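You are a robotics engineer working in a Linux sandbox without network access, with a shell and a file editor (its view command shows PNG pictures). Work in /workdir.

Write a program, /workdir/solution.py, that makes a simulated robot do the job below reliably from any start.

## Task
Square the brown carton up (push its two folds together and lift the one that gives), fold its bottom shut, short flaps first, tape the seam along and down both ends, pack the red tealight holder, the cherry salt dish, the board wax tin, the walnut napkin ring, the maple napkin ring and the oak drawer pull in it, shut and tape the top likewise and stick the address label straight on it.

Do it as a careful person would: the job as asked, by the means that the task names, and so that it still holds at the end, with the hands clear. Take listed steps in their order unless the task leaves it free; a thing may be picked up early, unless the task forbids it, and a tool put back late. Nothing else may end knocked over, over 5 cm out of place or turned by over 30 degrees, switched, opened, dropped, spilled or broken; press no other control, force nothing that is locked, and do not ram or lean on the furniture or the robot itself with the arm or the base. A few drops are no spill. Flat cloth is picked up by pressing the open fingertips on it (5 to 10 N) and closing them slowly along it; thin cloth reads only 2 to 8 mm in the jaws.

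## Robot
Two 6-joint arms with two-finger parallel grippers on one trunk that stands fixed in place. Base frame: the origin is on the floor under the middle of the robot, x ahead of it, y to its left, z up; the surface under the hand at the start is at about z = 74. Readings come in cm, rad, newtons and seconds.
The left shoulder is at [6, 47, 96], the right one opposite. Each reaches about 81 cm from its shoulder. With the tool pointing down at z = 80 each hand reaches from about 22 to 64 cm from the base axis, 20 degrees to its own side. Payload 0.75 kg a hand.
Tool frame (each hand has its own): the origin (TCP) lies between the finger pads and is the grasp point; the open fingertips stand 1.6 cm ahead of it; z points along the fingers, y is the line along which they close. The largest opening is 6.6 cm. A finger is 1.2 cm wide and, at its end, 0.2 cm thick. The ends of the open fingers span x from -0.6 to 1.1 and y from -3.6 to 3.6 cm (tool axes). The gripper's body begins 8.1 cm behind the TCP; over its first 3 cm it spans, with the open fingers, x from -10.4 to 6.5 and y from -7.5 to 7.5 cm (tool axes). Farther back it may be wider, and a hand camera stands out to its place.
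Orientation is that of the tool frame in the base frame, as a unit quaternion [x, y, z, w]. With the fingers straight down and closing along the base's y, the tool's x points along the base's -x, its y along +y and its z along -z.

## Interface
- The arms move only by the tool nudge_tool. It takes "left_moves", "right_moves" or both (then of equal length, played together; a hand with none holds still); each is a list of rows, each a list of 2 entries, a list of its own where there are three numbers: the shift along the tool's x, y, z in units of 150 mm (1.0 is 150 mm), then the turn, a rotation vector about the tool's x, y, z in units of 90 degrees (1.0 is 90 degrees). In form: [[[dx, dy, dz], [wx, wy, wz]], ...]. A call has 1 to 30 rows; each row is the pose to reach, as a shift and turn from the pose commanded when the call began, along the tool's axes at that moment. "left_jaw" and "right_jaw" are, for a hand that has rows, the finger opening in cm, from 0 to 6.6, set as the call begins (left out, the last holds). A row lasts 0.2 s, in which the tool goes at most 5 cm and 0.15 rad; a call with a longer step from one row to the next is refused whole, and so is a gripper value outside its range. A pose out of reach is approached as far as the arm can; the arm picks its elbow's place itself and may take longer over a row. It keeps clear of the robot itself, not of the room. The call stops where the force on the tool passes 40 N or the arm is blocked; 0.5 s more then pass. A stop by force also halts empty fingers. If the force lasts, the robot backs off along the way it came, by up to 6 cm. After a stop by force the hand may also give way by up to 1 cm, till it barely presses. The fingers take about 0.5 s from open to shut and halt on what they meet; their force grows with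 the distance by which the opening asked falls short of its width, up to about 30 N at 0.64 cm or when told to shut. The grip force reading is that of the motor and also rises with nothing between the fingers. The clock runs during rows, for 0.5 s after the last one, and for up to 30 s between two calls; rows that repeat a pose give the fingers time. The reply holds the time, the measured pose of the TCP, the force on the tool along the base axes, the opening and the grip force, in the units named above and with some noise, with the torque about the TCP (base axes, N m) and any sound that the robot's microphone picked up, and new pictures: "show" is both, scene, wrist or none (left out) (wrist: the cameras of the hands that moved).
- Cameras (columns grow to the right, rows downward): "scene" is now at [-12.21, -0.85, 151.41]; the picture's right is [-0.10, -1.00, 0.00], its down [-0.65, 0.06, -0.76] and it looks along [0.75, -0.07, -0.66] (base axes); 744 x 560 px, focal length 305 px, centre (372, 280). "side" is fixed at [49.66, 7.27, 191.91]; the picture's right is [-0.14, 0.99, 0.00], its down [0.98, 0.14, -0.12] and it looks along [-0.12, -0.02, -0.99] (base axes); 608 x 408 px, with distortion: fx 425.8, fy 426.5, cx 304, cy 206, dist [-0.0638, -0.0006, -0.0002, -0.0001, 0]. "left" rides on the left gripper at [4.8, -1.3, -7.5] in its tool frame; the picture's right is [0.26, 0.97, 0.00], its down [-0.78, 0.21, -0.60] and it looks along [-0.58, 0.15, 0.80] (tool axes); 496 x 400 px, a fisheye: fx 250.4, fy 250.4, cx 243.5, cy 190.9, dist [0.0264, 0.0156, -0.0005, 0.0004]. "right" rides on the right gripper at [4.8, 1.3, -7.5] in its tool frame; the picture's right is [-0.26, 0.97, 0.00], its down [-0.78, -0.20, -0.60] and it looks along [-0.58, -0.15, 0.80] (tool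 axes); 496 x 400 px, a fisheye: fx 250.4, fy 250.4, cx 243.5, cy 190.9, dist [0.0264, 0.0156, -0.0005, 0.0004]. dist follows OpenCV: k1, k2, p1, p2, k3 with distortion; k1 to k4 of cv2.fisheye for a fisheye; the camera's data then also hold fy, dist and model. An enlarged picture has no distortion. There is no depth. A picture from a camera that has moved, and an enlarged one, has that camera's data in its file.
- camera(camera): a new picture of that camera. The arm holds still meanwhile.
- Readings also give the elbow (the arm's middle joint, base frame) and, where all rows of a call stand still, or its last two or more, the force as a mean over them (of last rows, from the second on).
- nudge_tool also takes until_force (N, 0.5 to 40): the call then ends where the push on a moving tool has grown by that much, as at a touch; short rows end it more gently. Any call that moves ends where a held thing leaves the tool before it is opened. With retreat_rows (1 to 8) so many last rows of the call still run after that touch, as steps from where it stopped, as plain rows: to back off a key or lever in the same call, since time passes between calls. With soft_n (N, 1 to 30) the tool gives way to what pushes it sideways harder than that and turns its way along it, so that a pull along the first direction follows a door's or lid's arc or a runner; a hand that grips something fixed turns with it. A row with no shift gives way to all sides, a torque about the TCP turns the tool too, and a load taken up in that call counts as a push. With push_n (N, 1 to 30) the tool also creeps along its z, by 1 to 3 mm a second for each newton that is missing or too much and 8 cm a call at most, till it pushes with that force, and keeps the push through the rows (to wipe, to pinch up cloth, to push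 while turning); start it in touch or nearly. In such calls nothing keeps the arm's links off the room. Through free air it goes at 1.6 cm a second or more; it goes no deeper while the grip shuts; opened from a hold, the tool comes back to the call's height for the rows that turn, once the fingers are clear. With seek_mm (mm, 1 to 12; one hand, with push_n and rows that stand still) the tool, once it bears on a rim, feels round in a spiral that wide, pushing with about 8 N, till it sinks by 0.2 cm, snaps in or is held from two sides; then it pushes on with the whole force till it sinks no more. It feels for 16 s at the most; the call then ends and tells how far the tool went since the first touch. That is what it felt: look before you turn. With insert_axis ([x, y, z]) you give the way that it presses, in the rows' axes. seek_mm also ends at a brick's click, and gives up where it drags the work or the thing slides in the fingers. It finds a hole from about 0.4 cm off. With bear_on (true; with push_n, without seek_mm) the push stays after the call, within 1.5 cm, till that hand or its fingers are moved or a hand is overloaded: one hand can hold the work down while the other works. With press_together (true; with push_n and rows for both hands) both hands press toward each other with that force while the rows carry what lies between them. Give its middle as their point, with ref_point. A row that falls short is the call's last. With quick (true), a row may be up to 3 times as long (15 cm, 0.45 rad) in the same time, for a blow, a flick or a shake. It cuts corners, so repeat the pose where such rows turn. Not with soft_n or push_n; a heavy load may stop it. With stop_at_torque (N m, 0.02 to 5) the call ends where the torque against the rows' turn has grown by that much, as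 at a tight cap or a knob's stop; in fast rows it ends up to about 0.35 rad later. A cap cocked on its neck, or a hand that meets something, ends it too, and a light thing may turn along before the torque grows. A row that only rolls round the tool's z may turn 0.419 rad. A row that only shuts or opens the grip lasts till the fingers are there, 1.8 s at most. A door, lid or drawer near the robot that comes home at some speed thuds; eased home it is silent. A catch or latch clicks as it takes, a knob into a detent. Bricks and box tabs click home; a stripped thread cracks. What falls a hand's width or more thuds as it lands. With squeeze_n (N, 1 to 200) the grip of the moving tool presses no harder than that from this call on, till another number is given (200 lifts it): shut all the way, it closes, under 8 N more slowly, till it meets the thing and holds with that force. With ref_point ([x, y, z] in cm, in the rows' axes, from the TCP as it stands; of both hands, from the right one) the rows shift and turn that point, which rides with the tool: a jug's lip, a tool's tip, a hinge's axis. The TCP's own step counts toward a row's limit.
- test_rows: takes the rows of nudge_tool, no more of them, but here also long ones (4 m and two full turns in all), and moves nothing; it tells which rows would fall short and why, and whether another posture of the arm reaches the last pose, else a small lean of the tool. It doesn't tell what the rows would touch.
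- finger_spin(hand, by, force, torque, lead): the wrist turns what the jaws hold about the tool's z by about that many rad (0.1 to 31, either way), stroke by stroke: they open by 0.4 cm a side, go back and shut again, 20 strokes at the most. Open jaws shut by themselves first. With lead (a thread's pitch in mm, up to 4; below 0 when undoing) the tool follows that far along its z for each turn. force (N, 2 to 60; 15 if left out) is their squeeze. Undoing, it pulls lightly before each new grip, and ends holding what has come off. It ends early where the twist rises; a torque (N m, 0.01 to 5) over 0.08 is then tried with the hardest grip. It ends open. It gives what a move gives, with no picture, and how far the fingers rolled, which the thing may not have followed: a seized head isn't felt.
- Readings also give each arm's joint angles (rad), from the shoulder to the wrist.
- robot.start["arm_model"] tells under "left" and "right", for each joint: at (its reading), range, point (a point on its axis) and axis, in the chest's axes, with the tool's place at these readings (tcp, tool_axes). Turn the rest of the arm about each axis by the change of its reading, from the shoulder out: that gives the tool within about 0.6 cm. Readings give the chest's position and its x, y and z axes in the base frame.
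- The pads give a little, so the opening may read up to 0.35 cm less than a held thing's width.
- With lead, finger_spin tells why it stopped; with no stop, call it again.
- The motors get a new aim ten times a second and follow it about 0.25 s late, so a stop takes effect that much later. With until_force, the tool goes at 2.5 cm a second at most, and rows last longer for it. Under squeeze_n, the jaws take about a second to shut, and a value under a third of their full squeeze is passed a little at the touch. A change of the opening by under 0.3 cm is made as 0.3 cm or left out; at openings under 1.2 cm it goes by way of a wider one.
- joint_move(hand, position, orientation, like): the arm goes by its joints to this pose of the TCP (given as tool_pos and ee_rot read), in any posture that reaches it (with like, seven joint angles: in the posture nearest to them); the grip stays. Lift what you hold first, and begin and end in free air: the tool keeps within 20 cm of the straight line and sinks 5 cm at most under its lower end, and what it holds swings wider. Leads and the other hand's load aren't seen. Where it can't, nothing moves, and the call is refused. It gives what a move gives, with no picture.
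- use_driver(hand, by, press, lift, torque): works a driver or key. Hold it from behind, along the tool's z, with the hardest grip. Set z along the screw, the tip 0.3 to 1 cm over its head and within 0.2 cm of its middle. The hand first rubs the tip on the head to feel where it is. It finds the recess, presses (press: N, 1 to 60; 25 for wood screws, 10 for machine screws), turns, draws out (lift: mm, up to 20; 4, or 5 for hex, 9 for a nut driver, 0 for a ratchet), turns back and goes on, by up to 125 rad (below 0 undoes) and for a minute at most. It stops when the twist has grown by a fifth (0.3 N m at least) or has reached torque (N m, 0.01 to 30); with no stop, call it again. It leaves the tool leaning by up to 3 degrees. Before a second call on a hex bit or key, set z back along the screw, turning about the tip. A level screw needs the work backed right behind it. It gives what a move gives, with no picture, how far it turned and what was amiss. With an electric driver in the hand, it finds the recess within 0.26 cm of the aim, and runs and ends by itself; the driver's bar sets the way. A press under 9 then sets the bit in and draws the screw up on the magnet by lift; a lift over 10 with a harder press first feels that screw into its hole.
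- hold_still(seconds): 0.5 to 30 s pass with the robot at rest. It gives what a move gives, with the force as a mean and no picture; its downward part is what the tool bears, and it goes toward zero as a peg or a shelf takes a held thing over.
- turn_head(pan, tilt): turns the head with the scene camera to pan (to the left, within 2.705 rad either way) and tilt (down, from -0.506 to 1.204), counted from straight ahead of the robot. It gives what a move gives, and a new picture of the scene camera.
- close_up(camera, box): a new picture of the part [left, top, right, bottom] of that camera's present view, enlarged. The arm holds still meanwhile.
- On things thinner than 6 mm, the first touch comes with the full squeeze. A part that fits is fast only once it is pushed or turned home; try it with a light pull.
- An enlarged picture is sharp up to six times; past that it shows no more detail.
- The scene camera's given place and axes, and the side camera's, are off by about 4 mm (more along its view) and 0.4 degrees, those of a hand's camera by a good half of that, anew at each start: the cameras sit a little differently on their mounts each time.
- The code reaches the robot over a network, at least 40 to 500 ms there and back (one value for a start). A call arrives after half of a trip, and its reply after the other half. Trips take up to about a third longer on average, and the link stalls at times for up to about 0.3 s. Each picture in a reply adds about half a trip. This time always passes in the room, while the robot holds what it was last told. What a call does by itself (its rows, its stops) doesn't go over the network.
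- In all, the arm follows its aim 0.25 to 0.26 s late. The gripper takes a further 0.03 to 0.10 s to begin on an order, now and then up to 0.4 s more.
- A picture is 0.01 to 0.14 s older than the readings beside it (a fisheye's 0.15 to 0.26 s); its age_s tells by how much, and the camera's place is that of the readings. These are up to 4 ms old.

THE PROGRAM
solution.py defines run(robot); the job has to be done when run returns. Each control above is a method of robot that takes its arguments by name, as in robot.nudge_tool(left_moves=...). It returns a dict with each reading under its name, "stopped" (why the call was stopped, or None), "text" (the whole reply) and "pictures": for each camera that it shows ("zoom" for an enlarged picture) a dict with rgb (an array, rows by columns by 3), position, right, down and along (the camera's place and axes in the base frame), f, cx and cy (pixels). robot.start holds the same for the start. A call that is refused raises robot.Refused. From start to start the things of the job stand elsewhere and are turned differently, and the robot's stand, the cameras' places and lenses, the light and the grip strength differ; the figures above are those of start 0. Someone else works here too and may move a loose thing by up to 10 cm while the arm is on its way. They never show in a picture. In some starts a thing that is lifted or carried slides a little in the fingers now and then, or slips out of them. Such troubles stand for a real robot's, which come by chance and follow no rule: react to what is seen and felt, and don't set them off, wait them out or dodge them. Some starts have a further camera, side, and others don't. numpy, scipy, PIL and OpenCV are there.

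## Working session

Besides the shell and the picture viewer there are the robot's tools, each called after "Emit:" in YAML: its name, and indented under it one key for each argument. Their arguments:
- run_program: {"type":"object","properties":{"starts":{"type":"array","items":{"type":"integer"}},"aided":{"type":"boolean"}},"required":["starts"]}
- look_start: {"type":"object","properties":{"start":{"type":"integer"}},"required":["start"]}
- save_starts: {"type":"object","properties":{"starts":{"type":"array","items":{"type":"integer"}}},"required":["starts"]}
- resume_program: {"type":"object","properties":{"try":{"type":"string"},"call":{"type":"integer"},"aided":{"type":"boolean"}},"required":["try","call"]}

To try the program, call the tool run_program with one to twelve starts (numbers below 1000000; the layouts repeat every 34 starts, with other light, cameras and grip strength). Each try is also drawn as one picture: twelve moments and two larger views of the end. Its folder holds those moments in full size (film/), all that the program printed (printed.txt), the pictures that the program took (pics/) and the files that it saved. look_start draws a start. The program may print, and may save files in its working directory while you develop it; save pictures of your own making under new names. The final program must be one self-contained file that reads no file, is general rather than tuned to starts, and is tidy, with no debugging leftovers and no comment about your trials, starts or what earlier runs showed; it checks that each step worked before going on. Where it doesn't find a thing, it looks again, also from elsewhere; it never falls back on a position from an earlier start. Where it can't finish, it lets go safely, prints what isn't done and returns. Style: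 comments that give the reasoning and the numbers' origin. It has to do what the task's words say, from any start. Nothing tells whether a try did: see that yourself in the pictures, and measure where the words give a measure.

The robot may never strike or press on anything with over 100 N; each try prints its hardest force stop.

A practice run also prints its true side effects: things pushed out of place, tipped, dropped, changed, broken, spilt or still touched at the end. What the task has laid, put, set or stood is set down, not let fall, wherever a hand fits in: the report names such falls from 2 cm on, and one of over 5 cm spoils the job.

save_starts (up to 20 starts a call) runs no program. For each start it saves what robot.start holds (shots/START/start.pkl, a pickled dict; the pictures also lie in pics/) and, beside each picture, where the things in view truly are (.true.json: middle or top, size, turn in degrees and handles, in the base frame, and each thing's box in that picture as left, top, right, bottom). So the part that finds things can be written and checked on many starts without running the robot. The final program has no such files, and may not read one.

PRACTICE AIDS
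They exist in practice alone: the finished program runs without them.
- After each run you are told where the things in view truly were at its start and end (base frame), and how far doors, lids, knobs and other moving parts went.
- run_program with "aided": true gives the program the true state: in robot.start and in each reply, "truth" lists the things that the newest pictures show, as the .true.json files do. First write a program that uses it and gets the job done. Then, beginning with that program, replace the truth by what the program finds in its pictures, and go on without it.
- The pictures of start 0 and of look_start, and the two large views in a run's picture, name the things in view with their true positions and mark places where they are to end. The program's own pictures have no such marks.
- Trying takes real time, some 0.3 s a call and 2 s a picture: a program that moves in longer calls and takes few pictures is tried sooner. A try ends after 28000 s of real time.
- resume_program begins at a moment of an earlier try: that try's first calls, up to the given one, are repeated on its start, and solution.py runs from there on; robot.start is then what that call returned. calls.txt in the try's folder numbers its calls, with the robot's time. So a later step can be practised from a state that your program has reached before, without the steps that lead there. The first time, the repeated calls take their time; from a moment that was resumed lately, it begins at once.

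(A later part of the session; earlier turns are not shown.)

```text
truly, at the end (base frame, cm): brown carton middle [37.6, -9.7, 79.2], turned 151.0 degrees; red tealight holder middle [42.7, 1.0, 76.2], turned 154.0 degrees; cherry salt dish middle [39.9, -6.8, 75.8], turned -150.0 degrees; board wax tin middle [37.5, 3.6, 75.9], turned -60.0 degrees; walnut napkin ring middle [51.0, -3.4, 76.2], turned -160.0 degrees; maple napkin ring middle [47.7, -9.3, 76.2], turned -153.0 degrees; oak drawer pull middle [32.2, -1.2, 76.5], turned -67.0 degrees; address label middle [39.6, -6.0, 84.5], turned 60.0 degrees; red tape gun middle [51.0, -34.1, 76.9], turned -3.0 degrees; brown carton front top flap middle [39.6, -6.1, 84.3], turned to 90.2 degrees (shut 90.0, open 0.0)
truly, parts that move: brown carton back bottom flap turns from 90 (shut) to 0 (open) degrees: 0 at the start, -6.8 to 90.3 on the way, 90 at the end; brown carton back wall turns from 90 (shut) to 0 (open) degrees: 178 at the start, 45 to 178 on the way, 90.3 at the end; brown carton front bottom flap turns from 90 (shut) to 0 (open) degrees: 0 at the start, -2.6 to 90.3 on the way, 90 at the end; brown carton left bottom flap turns from 90 (shut) to 0 (open) degrees: 0 at the start, 0 to 150.6 on the way, 89.7 at the end; brown carton left wall turns from 90 (shut) to 0 (open) degrees: 2 at the start, 2 to 135 on the way, 89.7 at the end; brown carton back top flap turns from 90 (shut) to 0 (open) degrees: 0 at the start, -85.6 to 90.3 on the way, 90.2 at the end; brown carton front top flap turns from 90 (shut) to 0 (open) degrees: 0 at the start, -86.3 to 90.3 on the way, 90.2 at the end; brown carton left top flap turns from 90 (shut) to 0 (open) degrees: 0 at the start, 0 to 140.5 on the way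, 89.9 at the end
The carton is packed, taped and labelled.

start 56: the program ran to its end; ended at 1014 s after 448 calls; force stops 0; side effects: none; picture: runs/093_start56/film.png
truly, at the start (base frame, cm): red tealight holder middle [63.8, 46.1, 76.9], turned -79.0 degrees; brown carton inside top [42.8, 7.8, 82.3], turned -91.0 degrees; cherry salt dish middle [48.4, 34.2, 76.7], turned -79.0 degrees; board wax tin middle [65.5, 37.5, 76.3], turned -79.0 degrees; walnut napkin ring middle [46.7, 42.9, 76.7], turned -79.0 degrees; maple napkin ring middle [56.9, 35.8, 76.7], turned -79.0 degrees; oak drawer pull middle [55.3, 44.5, 76.9], turned -79.0 degrees; address label middle [66.2, -49.6, 81.5], turned -79.0 degrees; brown carton back bottom flap middle [37.9, -8.1, 75.1], turned to 0.0 degrees (shut 90.0, open 0.0); brown carton front bottom flap middle [38.1, 7.8, 74.2], turned to 0.0 degrees (shut 90.0, open 0.0); brown carton left bottom flap middle [38.6, 10.9, 74.8], turned to 0.0 degrees (shut 90.0, open 0.0); brown carton back wall middle [47.1, -8.3, 75.1], turned to 178.0 degrees (shut 90.0, open 0.0); brown carton left wall middle [47.3, 10.7, 74.8], turned to 2.0 degrees (shut 90.0, open 0.0); order board middle [56.1, 40.2, 74.6], turned -79.0 degrees; brown carton back top flap middle [56.2, -8.4, 75.1], turned to 0.0 degrees (shut 90.0, open 0.0); brown carton left top flap middle [56.0, 10.6, 74.8], turned to 0.0 degrees (shut 90.0, open 0.0)
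truly, at the end (base frame, cm): brown carton middle [35.9, -9.3, 79.2], turned 146.0 degrees; red tealight holder middle [42.2, 1.8, 76.2], turned -121.0 degrees; brown carton inside top [40.4, -2.5, 74.8], turned 146.0 degrees; cherry salt dish middle [38.9, -6.9, 76.0], turned -84.0 degrees; board wax tin middle [36.5, 4.4, 75.9], turned 7.0 degrees; walnut napkin ring middle [49.5, -4.4, 76.2], turned -77.0 degrees; maple napkin ring middle [45.7, -10.1, 76.2], turned -72.0 degrees; oak drawer pull middle [31.3, -0.1, 76.5], turned -78.0 degrees; address label middle [38.3, -5.9, 84.5], turned 56.0 degrees; order board middle [56.1, 40.2, 74.6], turned -79.0 degrees
truly, parts that move: brown carton back bottom flap turns from 90 (shut) to 0 (open) degrees: 0 at the start, -5.5 to 90.4 on the way, 90 at the end; brown carton front bottom flap turns from 90 (shut) to 0 (open) degrees: 0 at the start, -3.1 to 90.3 on the way, 90 at the end; brown carton left bottom flap turns from 90 (shut) to 0 (open) degrees: 0 at the start, 0 to 148.2 on the way, 89.7 at the end; brown carton back wall turns from 90 (shut) to 0 (open) degrees: 178 at the start, 45 to 178 on the way, 90.3 at the end; brown carton left wall turns from 90 (shut) to 0 (open) degrees: 2 at the start, 2 to 135 on the way, 89.7 at the end; brown carton back top flap turns from 90 (shut) to 0 (open) degrees: 0 at the start, -85.2 to 90.3 on the way, 90.2 at the end; brown carton left top flap turns from 90 (shut) to 0 (open) degrees: 0 at the start, 0 to 140.8 on the way, 89.9 at the end; brown carton front top flap turns from 90 (shut) to 0 (open) degrees: 0 at the start, -86.6 to 90.3 on the way, 90.2 at the end
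Trouble with packing the red tealight holder: stopped in row 1 (left hand): the held thing left the tool; the commanded pose is now the measured one.
The carton is packed, taped and labelled.

start 35: the program ran to its end; ended at 971 s after 407 calls; force stops 0; side effects: none; picture: runs/093_start35/film.png
truly, at the start (base frame, cm): red tealight holder middle [68.3, 32.9, 76.9], turned -138.0 degrees; brown carton inside top [42.0, 7.8, 82.3], turned -90.0 degrees; cherry salt dish middle [50.1, 39.9, 76.7], turned -138.0 degrees; board wax tin middle [61.8, 27.0, 76.3], turned -138.0 degrees; walnut napkin ring middle [56.6, 45.8, 76.7], turned -138.0 degrees; maple napkin ring middle [55.9, 33.4, 76.7], turned -138.0 degrees; oak drawer pull middle [62.5, 39.4, 76.9], turned -138.0 degrees; address label middle [51.2, -45.9, 81.5], turned -92.0 degrees; brown carton back bottom flap middle [37.4, -8.2, 75.1], turned to 0.0 degrees (shut 90.0, open 0.0); brown carton front bottom flap middle [37.3, 7.8, 74.2], turned to 0.0 degrees (shut 90.0, open 0.0); brown carton left bottom flap middle [37.7, 10.8, 74.8], turned to 0.0 degrees (shut 90.0, open 0.0); brown carton back wall middle [46.5, -8.1, 75.1], turned to 178.0 degrees (shut 90.0, open 0.0); brown carton left wall middle [46.4, 10.9, 74.8], turned to 2.0 degrees (shut 90.0, open 0.0); brown carton back top flap middle [55.6, -8.1, 75.1], turned to 0.0 degrees (shut 90.0, open 0.0); brown carton front top flap middle [55.6, 7.9, 74.2], turned to 0.0 degrees (shut 90.0, open 0.0); brown carton left top flap middle [55.2, 10.9, 74.8], turned to 0.0 degrees (shut 90.0, open 0.0)
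truly, at the end (base frame, cm): brown carton middle [32.6, -8.3, 79.2], turned 150.0 degrees; red tealight holder middle [38.9, 3.4, 76.2], turned -120.0 degrees; brown carton inside top [36.7, -1.2, 74.8], turned 150.0 degrees; cherry salt dish middle [35.9, -4.5, 76.0], turned -137.0 degrees; board wax tin middle [32.4, 5.1, 75.9], turned -37.0 degrees; walnut napkin ring middle [46.0, -2.7, 76.2], turned -137.0 degrees; maple napkin ring middle [42.6, -8.5, 76.2], turned -135.0 degrees; oak drawer pull middle [27.4, 0.4, 76.5], turned -74.0 degrees; address label middle [34.7, -4.7, 84.5], turned 59.0 degrees; label feeder middle [54.5, -46.0, 77.7], turned -92.0 degrees; red tape gun middle [48.4, -27.8, 76.9], turned -3.0 degrees; brown carton front top flap middle [34.7, -4.8, 84.3], turned to 90.2 degrees (shut 90.0, open 0.0)
truly, parts that move: brown carton back bottom flap turns from 90 (shut) to 0 (open) degrees: 0 at the start, -5.5 to 90.5 on the way, 90 at the end; brown carton front bottom flap turns from 90 (shut) to 0 (open) degrees: 0 at the start, -4.5 to 90.4 on the way, 90 at the end; brown carton left bottom flap turns from 90 (shut) to 0 (open) degrees: 0 at the start, 0 to 152.1 on the way, 89.7 at the end; brown carton back wall turns from 90 (shut) to 0 (open) degrees: 178 at the start, 45 to 178 on the way, 89.8 at the end; brown carton left wall turns from 90 (shut) to 0 (open) degrees: 2 at the start, 2 to 135 on the way, 90.2 at the end; brown carton back top flap turns from 90 (shut) to 0 (open) degrees: 0 at the start, -86.6 to 90.3 on the way, 90.2 at the end; brown carton front top flap turns from 90 (shut) to 0 (open) degrees: 0 at the start, -86.7 to 90.3 on the way, 90.2 at the end; brown carton left top flap turns from 90 (shut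) to 0 (open) degrees: 0 at the start, 0 to 141.2 on the way, 89.9 at the end
The carton is packed, taped and labelled.

start 36: the program ran to its end; ended at 1080 s after 414 calls; force stops 0; side effects: none; picture: runs/093_start36/film.png
truly, at the start (base frame, cm): brown carton middle [47.5, 6.7, 74.2], turned -99.0 degrees; red tealight holder middle [54.6, 38.9, 76.9], turned -88.0 degrees; brown carton inside top [43.1, 7.4, 82.3], turned -99.0 degrees; cherry salt dish middle [37.6, 29.4, 76.7], turned -88.0 degrees; board wax tin middle [55.0, 30.1, 76.3], turned -88.0 degrees; walnut napkin ring middle [37.2, 38.1, 76.7], turned -88.0 degrees; maple napkin ring middle [46.3, 29.7, 76.7], turned -88.0 degrees; oak drawer pull middle [45.9, 38.5, 76.9], turned -88.0 degrees; address label middle [56.0, -47.8, 81.5], turned -126.0 degrees; order board middle [46.1, 34.1, 74.6], turned -88.0 degrees; brown carton back bottom flap middle [36.1, -7.7, 75.1], turned to 0.0 degrees (shut 90.0, open 0.0); brown carton back wall middle [45.1, -9.1, 75.1], turned to 178.0 degrees (shut 90.0, open 0.0); brown carton front bottom flap middle [38.4, 8.1, 74.2], turned to 0.0 degrees (shut 90.0, open 0.0); brown carton left bottom flap middle [39.3, 11.0, 74.8], turned to 0.0 degrees (shut 90.0, open 0.0); brown carton back top flap middle [54.1, -10.5, 75.1], turned to 0.0 degrees (shut 90.0, open 0.0); brown carton left wall middle [47.9, 9.7, 74.8], turned to 2.0 degrees (shut 90.0, open 0.0)
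truly, at the end (base frame, cm): brown carton middle [31.8, -8.1, 79.2], turned 151.0 degrees; red tealight holder middle [37.6, 3.3, 76.2], turned -116.0 degrees; brown carton inside top [35.8, -1.0, 74.8], turned 151.0 degrees; cherry salt dish middle [34.6, -5.3, 76.0], turned -86.0 degrees; board wax tin middle [31.3, 5.4, 75.9], turned -47.0 degrees; walnut napkin ring middle [45.1, -2.3, 76.2], turned -77.0 degrees; maple napkin ring middle [41.8, -8.1, 76.2], turned -68.0 degrees; oak drawer pull middle [26.4, 0.5, 76.5], turned -91.0 degrees; address label middle [34.0, -4.4, 84.5], turned 60.0 degrees; order board middle [46.1, 34.1, 74.6], turned -88.0 degrees; red tape gun middle [44.0, -28.2, 76.9], turned -7.0 degrees; label feeder middle [58.7, -49.7, 77.7], turned -126.0 degrees; brown carton front top flap middle [33.8, -4.6, 84.3], turned to 90.2 degrees (shut 90.0, open 0.0)
truly, parts that move: brown carton back bottom flap turns from 90 (shut) to 0 (open) degrees: 0 at the start, -6.5 to 90.5 on the way, 90 at the end; brown carton back wall turns from 90 (shut) to 0 (open) degrees: 178 at the start, 45 to 178 on the way, 89.9 at the end; brown carton front bottom flap turns from 90 (shut) to 0 (open) degrees: 0 at the start, -5.4 to 90.5 on the way, 90 at the end; brown carton left bottom flap turns from 90 (shut) to 0 (open) degrees: 0 at the start, 0 to 150.9 on the way, 89.7 at the end; brown carton back top flap turns from 90 (shut) to 0 (open) degrees: 0 at the start, -86.6 to 90.3 on the way, 90.2 at the end; brown carton left wall turns from 90 (shut) to 0 (open) degrees: 2 at the start, 2 to 135 on the way, 90.1 at the end; brown carton left top flap turns from 90 (shut) to 0 (open) degrees: 0 at the start, 0 to 140.8 on the way, 89.9 at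 the end; brown carton front top flap turns from 90 (shut) to 0 (open) degrees: 0 at the start, -87.2 to 90.3 on the way, 90.2 at the end
The carton is packed, taped and labelled.

start 37: the program ran to its end; ended at 679 s after 316 calls; force stops 0; side effects: none; picture: runs/093_start37/film.png
truly, at the start (base frame, cm): brown carton middle [33.4, 4.9, 74.2], turned -77.0 degrees; red tealight holder middle [37.6, 45.4, 76.9], turned -5.0 degrees; brown carton inside top [29.0, 3.9, 82.3], turned -77.0 degrees; cherry salt dish middle [44.7, 27.3, 76.7], turned -5.0 degrees; board wax tin middle [46.4, 44.6, 76.3], turned -5.0 degrees; walnut napkin ring middle [36.0, 28.1, 76.7], turned -5.0 degrees; maple napkin ring middle [45.5, 36.0, 76.7], turned -5.0 degrees; oak drawer pull middle [36.8, 36.8, 76.9], turned -5.0 degrees; address label middle [45.7, -47.4, 81.5], turned -115.0 degrees; order board middle [41.2, 36.4, 74.6], turned -5.0 degrees; brown carton back bottom flap middle [28.1, -12.8, 75.1], turned to 0.0 degrees (shut 90.0, open 0.0); brown carton front bottom flap middle [24.5, 2.8, 74.2], turned to 0.0 degrees (shut 90.0, open 0.0); brown carton left bottom flap middle [24.2, 5.8, 74.8], turned to 0.0 degrees (shut 90.0, open 0.0); brown carton back wall middle [37.0, -10.7, 75.1], turned to 178.0 degrees (shut 90.0, open 0.0); brown carton left wall middle [32.7, 7.8, 74.8], turned to 2.0 degrees (shut 90.0, open 0.0); brown carton back top flap middle [45.9, -8.6, 75.1], turned to 0.0 degrees (shut 90.0, open 0.0)
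truly, at the end (base frame, cm): brown carton middle [31.5, -7.2, 79.2], turned 151.0 degrees; red tealight holder middle [37.8, 4.8, 76.2], turned -29.0 degrees; brown carton inside top [35.5, 0.0, 74.8], turned 151.0 degrees; cherry salt dish middle [34.6, -4.2, 76.1], turned -4.0 degrees; board wax tin middle [49.8, 45.2, 76.3], turned -117.0 degrees; walnut napkin ring middle [36.0, 28.1, 76.7], turned -5.0 degrees; maple napkin ring middle [45.5, 36.0, 76.7], turned -5.0 degrees; oak drawer pull middle [36.8, 36.8, 76.9], turned -5.0 degrees; address label middle [45.7, -47.4, 81.5], turned -115.0 degrees; red tape gun middle [35.7, -29.9, 76.9], turned 5.0 degrees; order board middle [41.2, 36.4, 74.6], turned -5.0 degrees; label feeder middle [48.7, -48.8, 77.7], turned -115.0 degrees; brown carton front top flap middle [30.0, -9.8, 87.0], turned to -47.7 degrees (shut 90.0, open 0.0); brown carton right top flap middle [25.8, 5.4, 88.0], turned to -0.0 degrees (shut 90.0, open 0.0); brown carton back top flap middle [41.2, 9.7, 87.0], turned to -48.7 degrees (shut 90.0, open 0.0)
truly, parts that move: brown carton back bottom flap turns from 90 (shut) to 0 (open) degrees: 0 at the start, -6.5 to 90.5 on the way, 90.2 at the end; brown carton front bottom flap turns from 90 (shut) to 0 (open) degrees: 0 at the start, -5.7 to 90.5 on the way, 90.2 at the end; brown carton left bottom flap turns from 90 (shut) to 0 (open) degrees: 0 at the start, 0 to 150 on the way, 89.9 at the end; brown carton back wall turns from 90 (shut) to 0 (open) degrees: 178 at the start, 45 to 178 on the way, 89.3 at the end; brown carton left wall turns from 90 (shut) to 0 (open) degrees: 2 at the start, 2 to 135 on the way, 90.7 at the end; brown carton back top flap turns from 90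 (shut) to 0 (open) degrees: 0 at the start, -87.1 to 0.8 on the way, -48.7 at the end; brown carton left top flap turns from 90 (shut) to 0 (open) degrees: 0 at the start, 0 to 0.6 on the way, 0.6 at the end; brown carton front top flap turns from 90 (shut) to 0 (open) degrees: 0 at the start, -85.4 to 1.4 on the way, -47.7 at the end
Trouble with packing the board wax tin: stopped in row 7 (left hand): the held thing left the tool; the commanded pose is now the measured one.
Trouble with packing the board wax tin: the board wax tin can't be seen.
Trouble with packing the board wax tin: the board wax tin can't be seen.
Trouble with packing the board wax tin: the board wax tin can't be seen.
Not done: packing the board wax tin; packing the walnut napkin ring; packing the maple napkin ring; packing the oak drawer pull; shutting and taping its top; putting the tape gun back; sticking the label on.

start 38: the program ran to its end; ended at 977 s after 419 calls; force stops 0; side effects: none; picture: runs/093_start38/film.png
truly, at the start (base frame, cm): red tealight holder middle [35.0, 35.7, 76.9], turned 107.0 degrees; brown carton inside top [40.0, 14.5, 82.3], turned -106.0 degrees; cherry salt dish middle [49.2, 49.1, 76.7], turned 107.0 degrees; board wax tin middle [32.5, 44.1, 76.3], turned 107.0 degrees; walnut napkin ring middle [51.7, 40.7, 76.7], turned 107.0 degrees; maple napkin ring middle [40.9, 46.6, 76.7], turned 106.0 degrees; oak drawer pull middle [43.3, 38.2, 76.9], turned 107.0 degrees; address label middle [49.7, -41.0, 81.5], turned -90.0 degrees; brown carton back bottom flap middle [31.1, 0.4, 75.1], turned to 0.0 degrees (shut 90.0, open 0.0); brown carton back wall middle [39.9, -2.1, 75.1], turned to 178.0 degrees (shut 90.0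, open 0.0); brown carton front bottom flap middle [35.5, 15.8, 74.2], turned to 0.0 degrees (shut 90.0, open 0.0); brown carton left bottom flap middle [36.7, 18.6, 74.8], turned to 0.0 degrees (shut 90.0, open 0.0); brown carton left wall middle [45.1, 16.2, 74.8], turned to 2.0 degrees (shut 90.0, open 0.0); brown carton back top flap middle [48.7, -4.6, 75.1], turned to 0.0 degrees (shut 90.0, open 0.0); brown carton front top flap middle [53.0, 10.8, 74.2], turned to 0.0 degrees (shut 90.0, open 0.0); brown carton left top flap middle [53.5, 13.8, 74.8], turned to 0.0 degrees (shut 90.0, open 0.0)
truly, at the end (base frame, cm): brown carton middle [33.0, -7.2, 79.2], turned 148.0 degrees; red tealight holder middle [39.0, 4.1, 76.2], turned 154.0 degrees; brown carton inside top [37.3, -0.3, 74.8], turned 148.0 degrees; cherry salt dish middle [35.8, -4.5, 76.0], turned 108.0 degrees; board wax tin middle [32.9, 6.4, 75.9], turned 104.0 degrees; walnut napkin ring middle [46.7, -1.7, 76.2], turned 133.0 degrees; maple napkin ring middle [43.0, -7.7, 76.2], turned 103.0 degrees; oak drawer pull middle [28.0, 1.6, 76.5], turned 103.0 degrees; address label middle [35.2, -3.7, 84.5], turned 58.0 degrees; order board middle [42.1, 42.4, 74.6], turned 106.0 degrees; red tape gun middle [43.1, -26.9, 76.9], turned 0.0 degrees; label feeder middle [53.0, -41.0, 77.7], turned -90.0 degrees
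truly, parts that move: brown carton back bottom flap turns from 90 (shut) to 0 (open) degrees: 0 at the start, -5.2 to 90.4 on the way, 90 at the end; brown carton back wall turns from 90 (shut) to 0 (open) degrees: 178 at the start, 45 to 178 on the way, 90.3 at the end; brown carton front bottom flap turns from 90 (shut) to 0 (open) degrees: 0 at the start, -4.5 to 90.4 on the way, 90 at the end; brown carton left bottom flap turns from 90 (shut) to 0 (open) degrees: 0 at the start, 0 to 152.8 on the way, 89.7 at the end; brown carton left wall turns from 90 (shut) to 0 (open) degrees: 2 at the start, 2 to 135 on the way, 89.7 at the end; brown carton back top flap turns from 90 (shut) to 0 (open) degrees: 0 at the start, -86.3 to 90.3 on the way, 90.2 at the end; brown carton front top flap turns from 90 (shut) to 0 (open) degrees: 0 at the start, -87.1 to 90.3 on the way, 90.2 at the end; brown carton left top flap turns from 90 (shut) to 0 (open) degrees: 0 at the start, 0 to 141.3 on the way, 89.9 at the end
The carton is packed, taped and labelled.

start 47: the program ran to its end; ended at 1033 s after 410 calls; force stops 0; side effects: none; picture: runs/093_start47/film.png
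truly, at the start (base frame, cm): brown carton middle [36.6, 7.7, 74.2], turned -88.0 degrees; red tealight holder middle [53.0, 33.0, 76.9], turned -141.0 degrees; brown carton inside top [32.2, 7.5, 82.3], turned -88.0 degrees; cherry salt dish middle [35.2, 41.0, 76.7], turned -141.0 degrees; board wax tin middle [46.1, 27.5, 76.3], turned -141.0 degrees; walnut napkin ring middle [42.1, 46.5, 76.7], turned -141.0 degrees; maple napkin ring middle [40.7, 34.2, 76.7], turned -141.0 degrees; oak drawer pull middle [47.5, 39.8, 76.9], turned -141.0 degrees; address label middle [48.2, -51.4, 81.5], turned -61.0 degrees; brown carton front bottom flap middle [27.5, 7.4, 74.2], turned to 0.0 degrees (shut 90.0, open 0.0); brown carton left bottom flap middle [27.8, 10.4, 74.8], turned to 0.0 degrees (shut 90.0, open 0.0); brown carton back bottom flap middle [28.1, -8.6, 75.1], turned to 0.0 degrees (shut 90.0, open 0.0); brown carton left wall middle [36.5, 10.7, 74.8], turned to 2.0 degrees (shut 90.0, open 0.0); brown carton back wall middle [37.2, -8.3, 75.1], turned to 178.0 degrees (shut 90.0, open 0.0); order board middle [44.1, 37.0, 74.6], turned -141.0 degrees; brown carton front top flap middle [45.7, 8.0, 74.2], turned to 0.0 degrees (shut 90.0, open 0.0)
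truly, at the end (base frame, cm): brown carton middle [33.1, -7.9, 79.2], turned 150.0 degrees; red tealight holder middle [38.5, 3.5, 76.2], turned -112.0 degrees; brown carton inside top [37.2, -0.8, 74.8], turned 150.0 degrees; cherry salt dish middle [35.8, -5.0, 76.0], turned -119.0 degrees; board wax tin middle [32.7, 5.4, 75.9], turned -144.0 degrees; walnut napkin ring middle [46.3, -2.1, 76.2], turned -139.0 degrees; maple napkin ring middle [42.9, -8.1, 76.2], turned -120.0 degrees; oak drawer pull middle [27.7, 0.6, 76.5], turned -143.0 degrees; address label middle [34.9, -4.2, 84.5], turned 62.0 degrees; order board middle [44.1, 37.0, 74.6], turned -141.0 degrees; label feeder middle [51.1, -49.8, 77.7], turned -61.0 degrees; red tape gun middle [44.3, -26.8, 76.9], turned -6.0 degrees
truly, parts that move: brown carton front bottom flap turns from 90 (shut) to 0 (open) degrees: 0 at the start, -3.4 to 90.4 on the way, 90 at the end; brown carton left bottom flap turns from 90 (shut) to 0 (open) degrees: 0 at the start, 0 to 149.3 on the way, 89.7 at the end; brown carton back bottom flap turns from 90 (shut) to 0 (open) degrees: 0 at the start, -6.1 to 90.4 on the way, 90 at the end; brown carton left wall turns from 90 (shut) to 0 (open) degrees: 2 at the start, 2 to 135 on the way, 89.5 at the end; brown carton back wall turns from 90 (shut) to 0 (open) degrees: 178 at the start, 45 to 178 on the way, 90.5 at the end; brown carton front top flap turns from 90 (shut) to 0 (open) degrees: 0 at the start, -88.3 to 90.3 on the way, 90.2 at the end; brown carton left top flap turns from 90 (shut) to 0 (open) degrees: 0 at the start, 0 to 140.5 on the way, 89.9 at the end; brown carton back top flap turns from 90 (shut) to 0 (open) degrees: 0 at the start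, -86.2 to 90.3 on the way, 90.2 at the end
The carton is packed, taped and labelled.

start 53: the program ran to its end; ended at 1048 s after 467 calls; force stops 0; side effects: none; picture: runs/093_start53/film.png
truly, at the start (base frame, cm): brown carton middle [46.8, 0.1, 74.2], turned -106.0 degrees; red tealight holder middle [59.8, 25.3, 76.9], turned -178.0 degrees; brown carton inside top [42.6, 1.4, 82.3], turned -106.0 degrees; cherry salt dish middle [50.4, 42.4, 76.7], turned -178.0 degrees; board wax tin middle [51.0, 25.0, 76.3], turned -178.0 degrees; walnut napkin ring middle [59.2, 42.7, 76.7], turned -178.0 degrees; maple napkin ring middle [50.7, 33.7, 76.7], turned -178.0 degrees; oak drawer pull middle [59.5, 34.0, 76.9], turned -178.0 degrees; address label middle [48.2, -55.5, 81.5], turned -80.0 degrees; brown carton back bottom flap middle [33.5, -12.6, 75.1], turned to 0.0 degrees (shut 90.0, open 0.0); brown carton front bottom flap middle [38.1, 2.7, 74.2], turned to 0.0 degrees (shut 90.0, open 0.0); brown carton left bottom flap middle [39.3, 5.5, 74.8], turned to 0.0 degrees (shut 90.0, open 0.0); brown carton back wall middle [42.3, -15.2, 75.1], turned to 178.0 degrees (shut 90.0, open 0.0); brown carton left wall middle [47.7, 3.0, 74.8], turned to 2.0 degrees (shut 90.0, open 0.0); order board middle [55.1, 33.8, 74.6], turned -178.0 degrees; brown carton back top flap middle [51.1, -17.8, 75.1], turned to 0.0 degrees (shut 90.0, open 0.0)
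truly, at the end (base frame, cm): brown carton middle [32.7, -7.4, 79.2], turned 147.0 degrees; red tealight holder middle [38.8, 3.2, 76.2], turned 151.0 degrees; brown carton inside top [37.2, -0.6, 74.8], turned 147.0 degrees; cherry salt dish middle [35.3, -4.4, 75.8], turned -178.0 degrees; board wax tin middle [33.3, 6.7, 75.9], turned 178.0 degrees; walnut napkin ring middle [46.2, -2.3, 76.2], turned -177.0 degrees; maple napkin ring middle [42.3, -7.8, 76.2], turned -161.0 degrees; oak drawer pull middle [27.8, 1.5, 76.5], turned -122.0 degrees; address label middle [34.8, -4.0, 84.5], turned 59.0 degrees; red tape gun middle [49.4, -38.1, 76.9], turned -5.0 degrees; label feeder middle [51.4, -55.0, 77.7], turned -80.0 degrees; order board middle [55.1, 33.8, 74.6], turned -178.0 degrees
truly, parts that move: brown carton back bottom flap turns from 90 (shut) to 0 (open) degrees: 0 at the start, -6 to 90.4 on the way, 90 at the end; brown carton front bottom flap turns from 90 (shut) to 0 (open) degrees: 0 at the start, -3.5 to 90.3 on the way, 90 at the end; brown carton left bottom flap turns from 90 (shut) to 0 (open) degrees: 0 at the start, 0 to 152.1 on the way, 89.7 at the end; brown carton back wall turns from 90 (shut) to 0 (open) degrees: 178 at the start, 45 to 178 on the way, 90.9 at the end; brown carton left wall turns from 90 (shut) to 0 (open) degrees: 2 at the start, 2 to 135 on the way, 89.1 at the end; brown carton back top flap turns from 90 (shut) to 0 (open) degrees: 0 at the start, -87 to 90.4 on the way, 90.2 at the end; brown carton left top flap turns from 90 (shut) to 0 (open) degrees: 0 at the start, 0 to 138.8 on the way, 89.9 at the end; brown carton front top flap turns from 90 (shut) to 0 (open) degrees: 0 at the start, -86.6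 to 90.3 on the way, 90.2 at the end
The tape gun has left the fingers before it was laid down.
Trouble with shutting and taping its bottom: stopped in row 21 (right hand): the held thing left the tool; the commanded pose is now the measured one.
The carton is packed, taped and labelled.

start 66: the program ran to its end; ended at 1018 s after 421 calls; force stops 0; side effects: none; picture: runs/093_start66/film.png
truly, at the start (base frame, cm): brown carton middle [46.2, 12.3, 74.2], turned -99.0 degrees; red tealight holder middle [55.2, 43.6, 76.9], turned -84.0 degrees; brown carton inside top [41.8, 13.0, 82.3], turned -99.0 degrees; cherry salt dish middle [38.7, 33.2, 76.7], turned -84.0 degrees; board wax tin middle [56.0, 34.9, 76.3], turned -84.0 degrees; walnut napkin ring middle [37.9, 41.9, 76.7], turned -84.0 degrees; maple napkin ring middle [47.4, 34.0, 76.7], turned -84.0 degrees; oak drawer pull middle [46.5, 42.8, 76.9], turned -84.0 degrees; address label middle [47.8, -43.0, 81.5], turned -89.0 degrees; order board middle [47.0, 38.4, 74.6], turned -84.0 degrees; brown carton back bottom flap middle [34.6, -2.0, 75.1], turned to 0.0 degrees (shut 90.0, open 0.0); brown carton back wall middle [43.6, -3.5, 75.1], turned to 178.0 degrees (shut 90.0, open 0.0); brown carton front bottom flap middle [37.2, 13.7, 74.2], turned to 0.0 degrees (shut 90.0, open 0.0); brown carton left bottom flap middle [38.0, 16.6, 74.8], turned to 0.0 degrees (shut 90.0, open 0.0); brown carton left wall middle [46.7, 15.2, 74.8], turned to 2.0 degrees (shut 90.0, open 0.0); brown carton back top flap middle [52.6, -5.0, 75.1], turned to 0.0 degrees (shut 90.0, open 0.0)
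truly, at the end (base frame, cm): brown carton middle [33.9, -7.4, 79.2], turned 154.0 degrees; red tealight holder middle [39.2, 4.7, 76.2], turned -110.0 degrees; brown carton inside top [37.5, -0.1, 74.8], turned 154.0 degrees; cherry salt dish middle [36.6, -4.1, 76.0], turned -61.0 degrees; board wax tin middle [32.6, 6.0, 75.9], turned -62.0 degrees; walnut napkin ring middle [46.8, -0.7, 76.2], turned -71.0 degrees; maple napkin ring middle [43.8, -6.8, 76.2], turned -62.0 degrees; oak drawer pull middle [27.9, 0.8, 76.5], turned -84.0 degrees; address label middle [35.6, -3.7, 84.6], turned 64.0 degrees; order board middle [47.0, 38.4, 74.6], turned -84.0 degrees; label feeder middle [51.1, -42.9, 77.7], turned -89.0 degrees; red tape gun middle [49.5, -23.9, 76.9], turned 0.0 degrees
truly, parts that move: brown carton back bottom flap turns from 90 (shut) to 0 (open) degrees: 0 at the start, -5.7 to 90.4 on the way, 90 at the end; brown carton back wall turns from 90 (shut) to 0 (open) degrees: 178 at the start, 45 to 178 on the way, 90.6 at the end; brown carton front bottom flap turns from 90 (shut) to 0 (open) degrees: 0 at the start, -3.9 to 90.3 on the way, 90 at the end; brown carton left bottom flap turns from 90 (shut) to 0 (open) degrees: 0 at the start, 0 to 148.8 on the way, 89.7 at the end; brown carton left wall turns from 90 (shut) to 0 (open) degrees: 2 at the start, 2 to 98.4 on the way, 89.4 at the end; brown carton back top flap turns from 90 (shut) to 0 (open) degrees: 0 at the start, -85.9 to 90.3 on the way, 90.2 at the end; brown carton left top flap turns from 90 (shut) to 0 (open) degrees: 0 at the start, 0 to 140.6 on the way, 89.9 at the end; brown carton front top flap turns from 90 (shut) to 0 (open) degrees: 0 at the start, -88.8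 to 90.3 on the way, 90.2 at the end
The carton is packed, taped and labelled.
```

```bash
cd /workdir; awk '/== p2/,0' runs/093_start37/log.txt | cut -c1-170 | head -40; ls runs/093_start37/pics | tail -12; awk '/== seen/,/== square/' runs/093_start66/log.txt | cut -c1-170
```

```text
== p2 at call 254
  spot board wax tin 3.0 [47.1 44.3  0. ] 0.77
  last look board wax tin 0.95
  [261] board wax tin: l lag 0.0,0.1,0.0 w 5.36 | C 35.6,-0.1,5.2 y-29 t90 w91
  [262] stopped: stopped in row 7 (left hand): the held thing left the tool; the commanded pose is now the measured one
RETRY [262] stopped in row 7 (left hand): the held thing left the tool; the commanded pose is now the measured one ['g', 'pack', 'go', 'move', 'move']
[262] x | l tip=46.9,44.4,95.0 e=0.0,0.0,0.0 F=3,-0,-1 w=3.82 | r tip=24.7,-44.2,102.3 e=0.0,0.0,0.0 F=0,-0,0 w=0.0
C 35.6,-0.1,5.2 y-29 t90 w91 t lnan rnan f-48 b-49
  [267] seen 36.1,-0.2,-29.5,90.0 [-50   0 -47  -2] fit 0.65 | C 35.5,-0.1,5.2 y-29 t90 w91 t lnan r-0 f-48 b-49
  spot board wax tin 3.0 [44.4 40.4  0. ] 0.07
  spot board wax tin 12.0 [44.4 40.4  0. ] 0.08
  spot board wax tin 26.0 [33.4 31.8  0. ] 0.11
  spot board wax tin 12.0 [35.3 47.5  0. ] 0.09
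RETRY [275] the board wax tin can't be seen ['g', 'pack', '<genexpr>', 'pick', 'spot_ware']
[275] x | l tip=24.9,44.0,102.2 e=-0.1,-0.0,-0.2 F=2,-1,0 w=6.34 | r tip=25.2,-43.9,102.7 e=0.2,0.1,0.3 F=-0,-0,0 w=0.0
C 35.5,-0.1,5.2 y-29 t90 w91 t lnan rnan f-48 b-49
  [279] seen 36.1,-0.2,-29.5,90.0 [-50   0 -47  -2] fit 0.65 | C 35.5,-0.1,5.2 y-29 t90 w91 t lnan r-0 f-48 b-49
  spot board wax tin 3.0 [44.4 40.4  0. ] 0.08
  spot board wax tin 12.0 [44.4 40.4  0. ] 0.07
  spot board wax tin 26.0 [33.5 31.9  0. ] 0.13
  spot board wax tin 12.0 [47.4 40.4  0. ] 0.11
RETRY [287] the board wax tin can't be seen ['g', 'pack', '<genexpr>', 'pick', 'spot_ware']
[287] x | l tip=24.9,44.0,102.3 e=-0.1,0.0,-0.1 F=3,-0,1 w=6.34 | r tip=25.2,-43.9,102.7 e=0.2,0.1,0.3 F=0,-0,0 w=0.0
C 35.5,-0.1,5.2 y-29 t90 w91 t lnan rnan f-48 b-49
  [291] seen 36.1,-0.2,-29.5,90.0 [-50   0 -47  -2] fit 0.65 | C 35.5,-0.1,5.2 y-29 t90 w91 t lnan r-0 f-48 b-49
  spot board wax tin 3.0 [44.4 40.4  0. ] 0.08
  spot board wax tin 12.0 [44.4 40.4  0. ] 0.07
  spot board wax tin 26.0 [33.5 31.8  0. ] 0.12
  spot board wax tin 12.0 [47.5 40.3  0. ] 0.10
RETRY [299] the board wax tin can't be seen ['g', 'pack', '<genexpr>', 'pick', 'spot_ware']
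[299] x | l tip=24.9,44.1,102.3 e=-0.1,0.1,-0.1 F=2,-2,1 w=6.34 | r tip=25.3,-43.9,102.7 e=0.2,0.1,0.3 F=0,-0,-1 w=0.0
C 35.5,-0.1,5.2 y-29 t90 w91 t lnan rnan f-48 b-49
  spot tape gun 3.0 [ 46.1 -28.8  -3. ] 0.86
  spot tape gun 3.0 [ 46.  -28.8 357. ] 0.77
  [308] gun gripped: r lag -0.0,-0.1,-0.0 w 2.16 | C 35.5,-0.1,5.2 y-29 t90 w91
  [311] gun slid [ 39.6 -28.9   4.5] [35.7, -29.9, 76.9]: r lag -0.2,0.0,0.0 w 4.97 | C 35.5,-0.1,5.2 y-29 t90 w91
  spot tape gun 3.0 [ 39.6 -29.    3.8] 0.84
341_zoom.json
341_zoom.png
343_zoom.json
343_zoom.png
345_zoom.json
345_zoom.png
350_zoom.json
350_zoom.png
352_zoom.json
352_zoom.png
361_zoom.json
361_zoom.png
== seen at call 61
place [ 44.97   4.45 -99.16] [ -3.     0.   -14.84] room 2.3
  [67] seen 43.8,4.0,-107.7,2.0 [0 0 0 0] fit 0.79 | C 38.4,14.1,0.2 y72 t0 w2 t lnan rnan fnan bnan
place [  43.8     4.04 -107.74] [-1.    1.   -6.26] room 2.2
  [73] seen 43.7,4.3,-109.9,2.0 [0 0 0 0] fit 0.78 | C 38.7,14.6,0.2 y70 t0 w2 t lnan rnan fnan bnan
place [  43.75    4.33 -109.89] [-2.    0.   -4.11] room 2.3
  [79] seen 42.4,4.5,-113.4,2.0 [0 0 0 0] fit 0.77 | C 38.0,14.9,0.2 y67 t0 w2 t lnan rnan fnan bnan
place [  42.41    4.45 -113.39] [0. 0. 0.] room 2.0
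touch 5 [-0.07 -0.01]
  [88] met 0.74: h 0.30,0.80 span 38.16 lw 2/0 yaw -113
  [89] F18 2: h 0.37,0.86 span 38.02 lw 2/0 yaw -113
  [90] F18 7: h 0.36,2.09 span 37.93 lw 6/0 yaw -113
  [91] F18 14: h 0.38,4.06 span 37.76 lw 14/0 yaw -113
  [92] F16 22: h 0.38,6.27 span 37.37 lw 22/0 yaw -113
  [93] F14 33: h 0.40,9.34 span 36.44 lw 35/0 yaw -113
  [94] arc 50: h 0.61,12.91 span 34.37 lw 53/1 yaw -100
  [95] arc 70: h 3.10,15.46 span 29.84 lw 79/8 yaw -88
  [96] arc 86: h 4.79,16.37 span 25.81 lw 88/0 yaw -87
  [99] arc 140: h 28.27,11.93 span 42.25 lw 88/0 yaw -87
  [104] seen 39.4,8.7,-88.0,91.4 [0 0 0 0] fit 0.62 | C 39.3,8.3,8.3 y-88 t0 w93 t l0 rnan fnan bnan
== square at call 104
```

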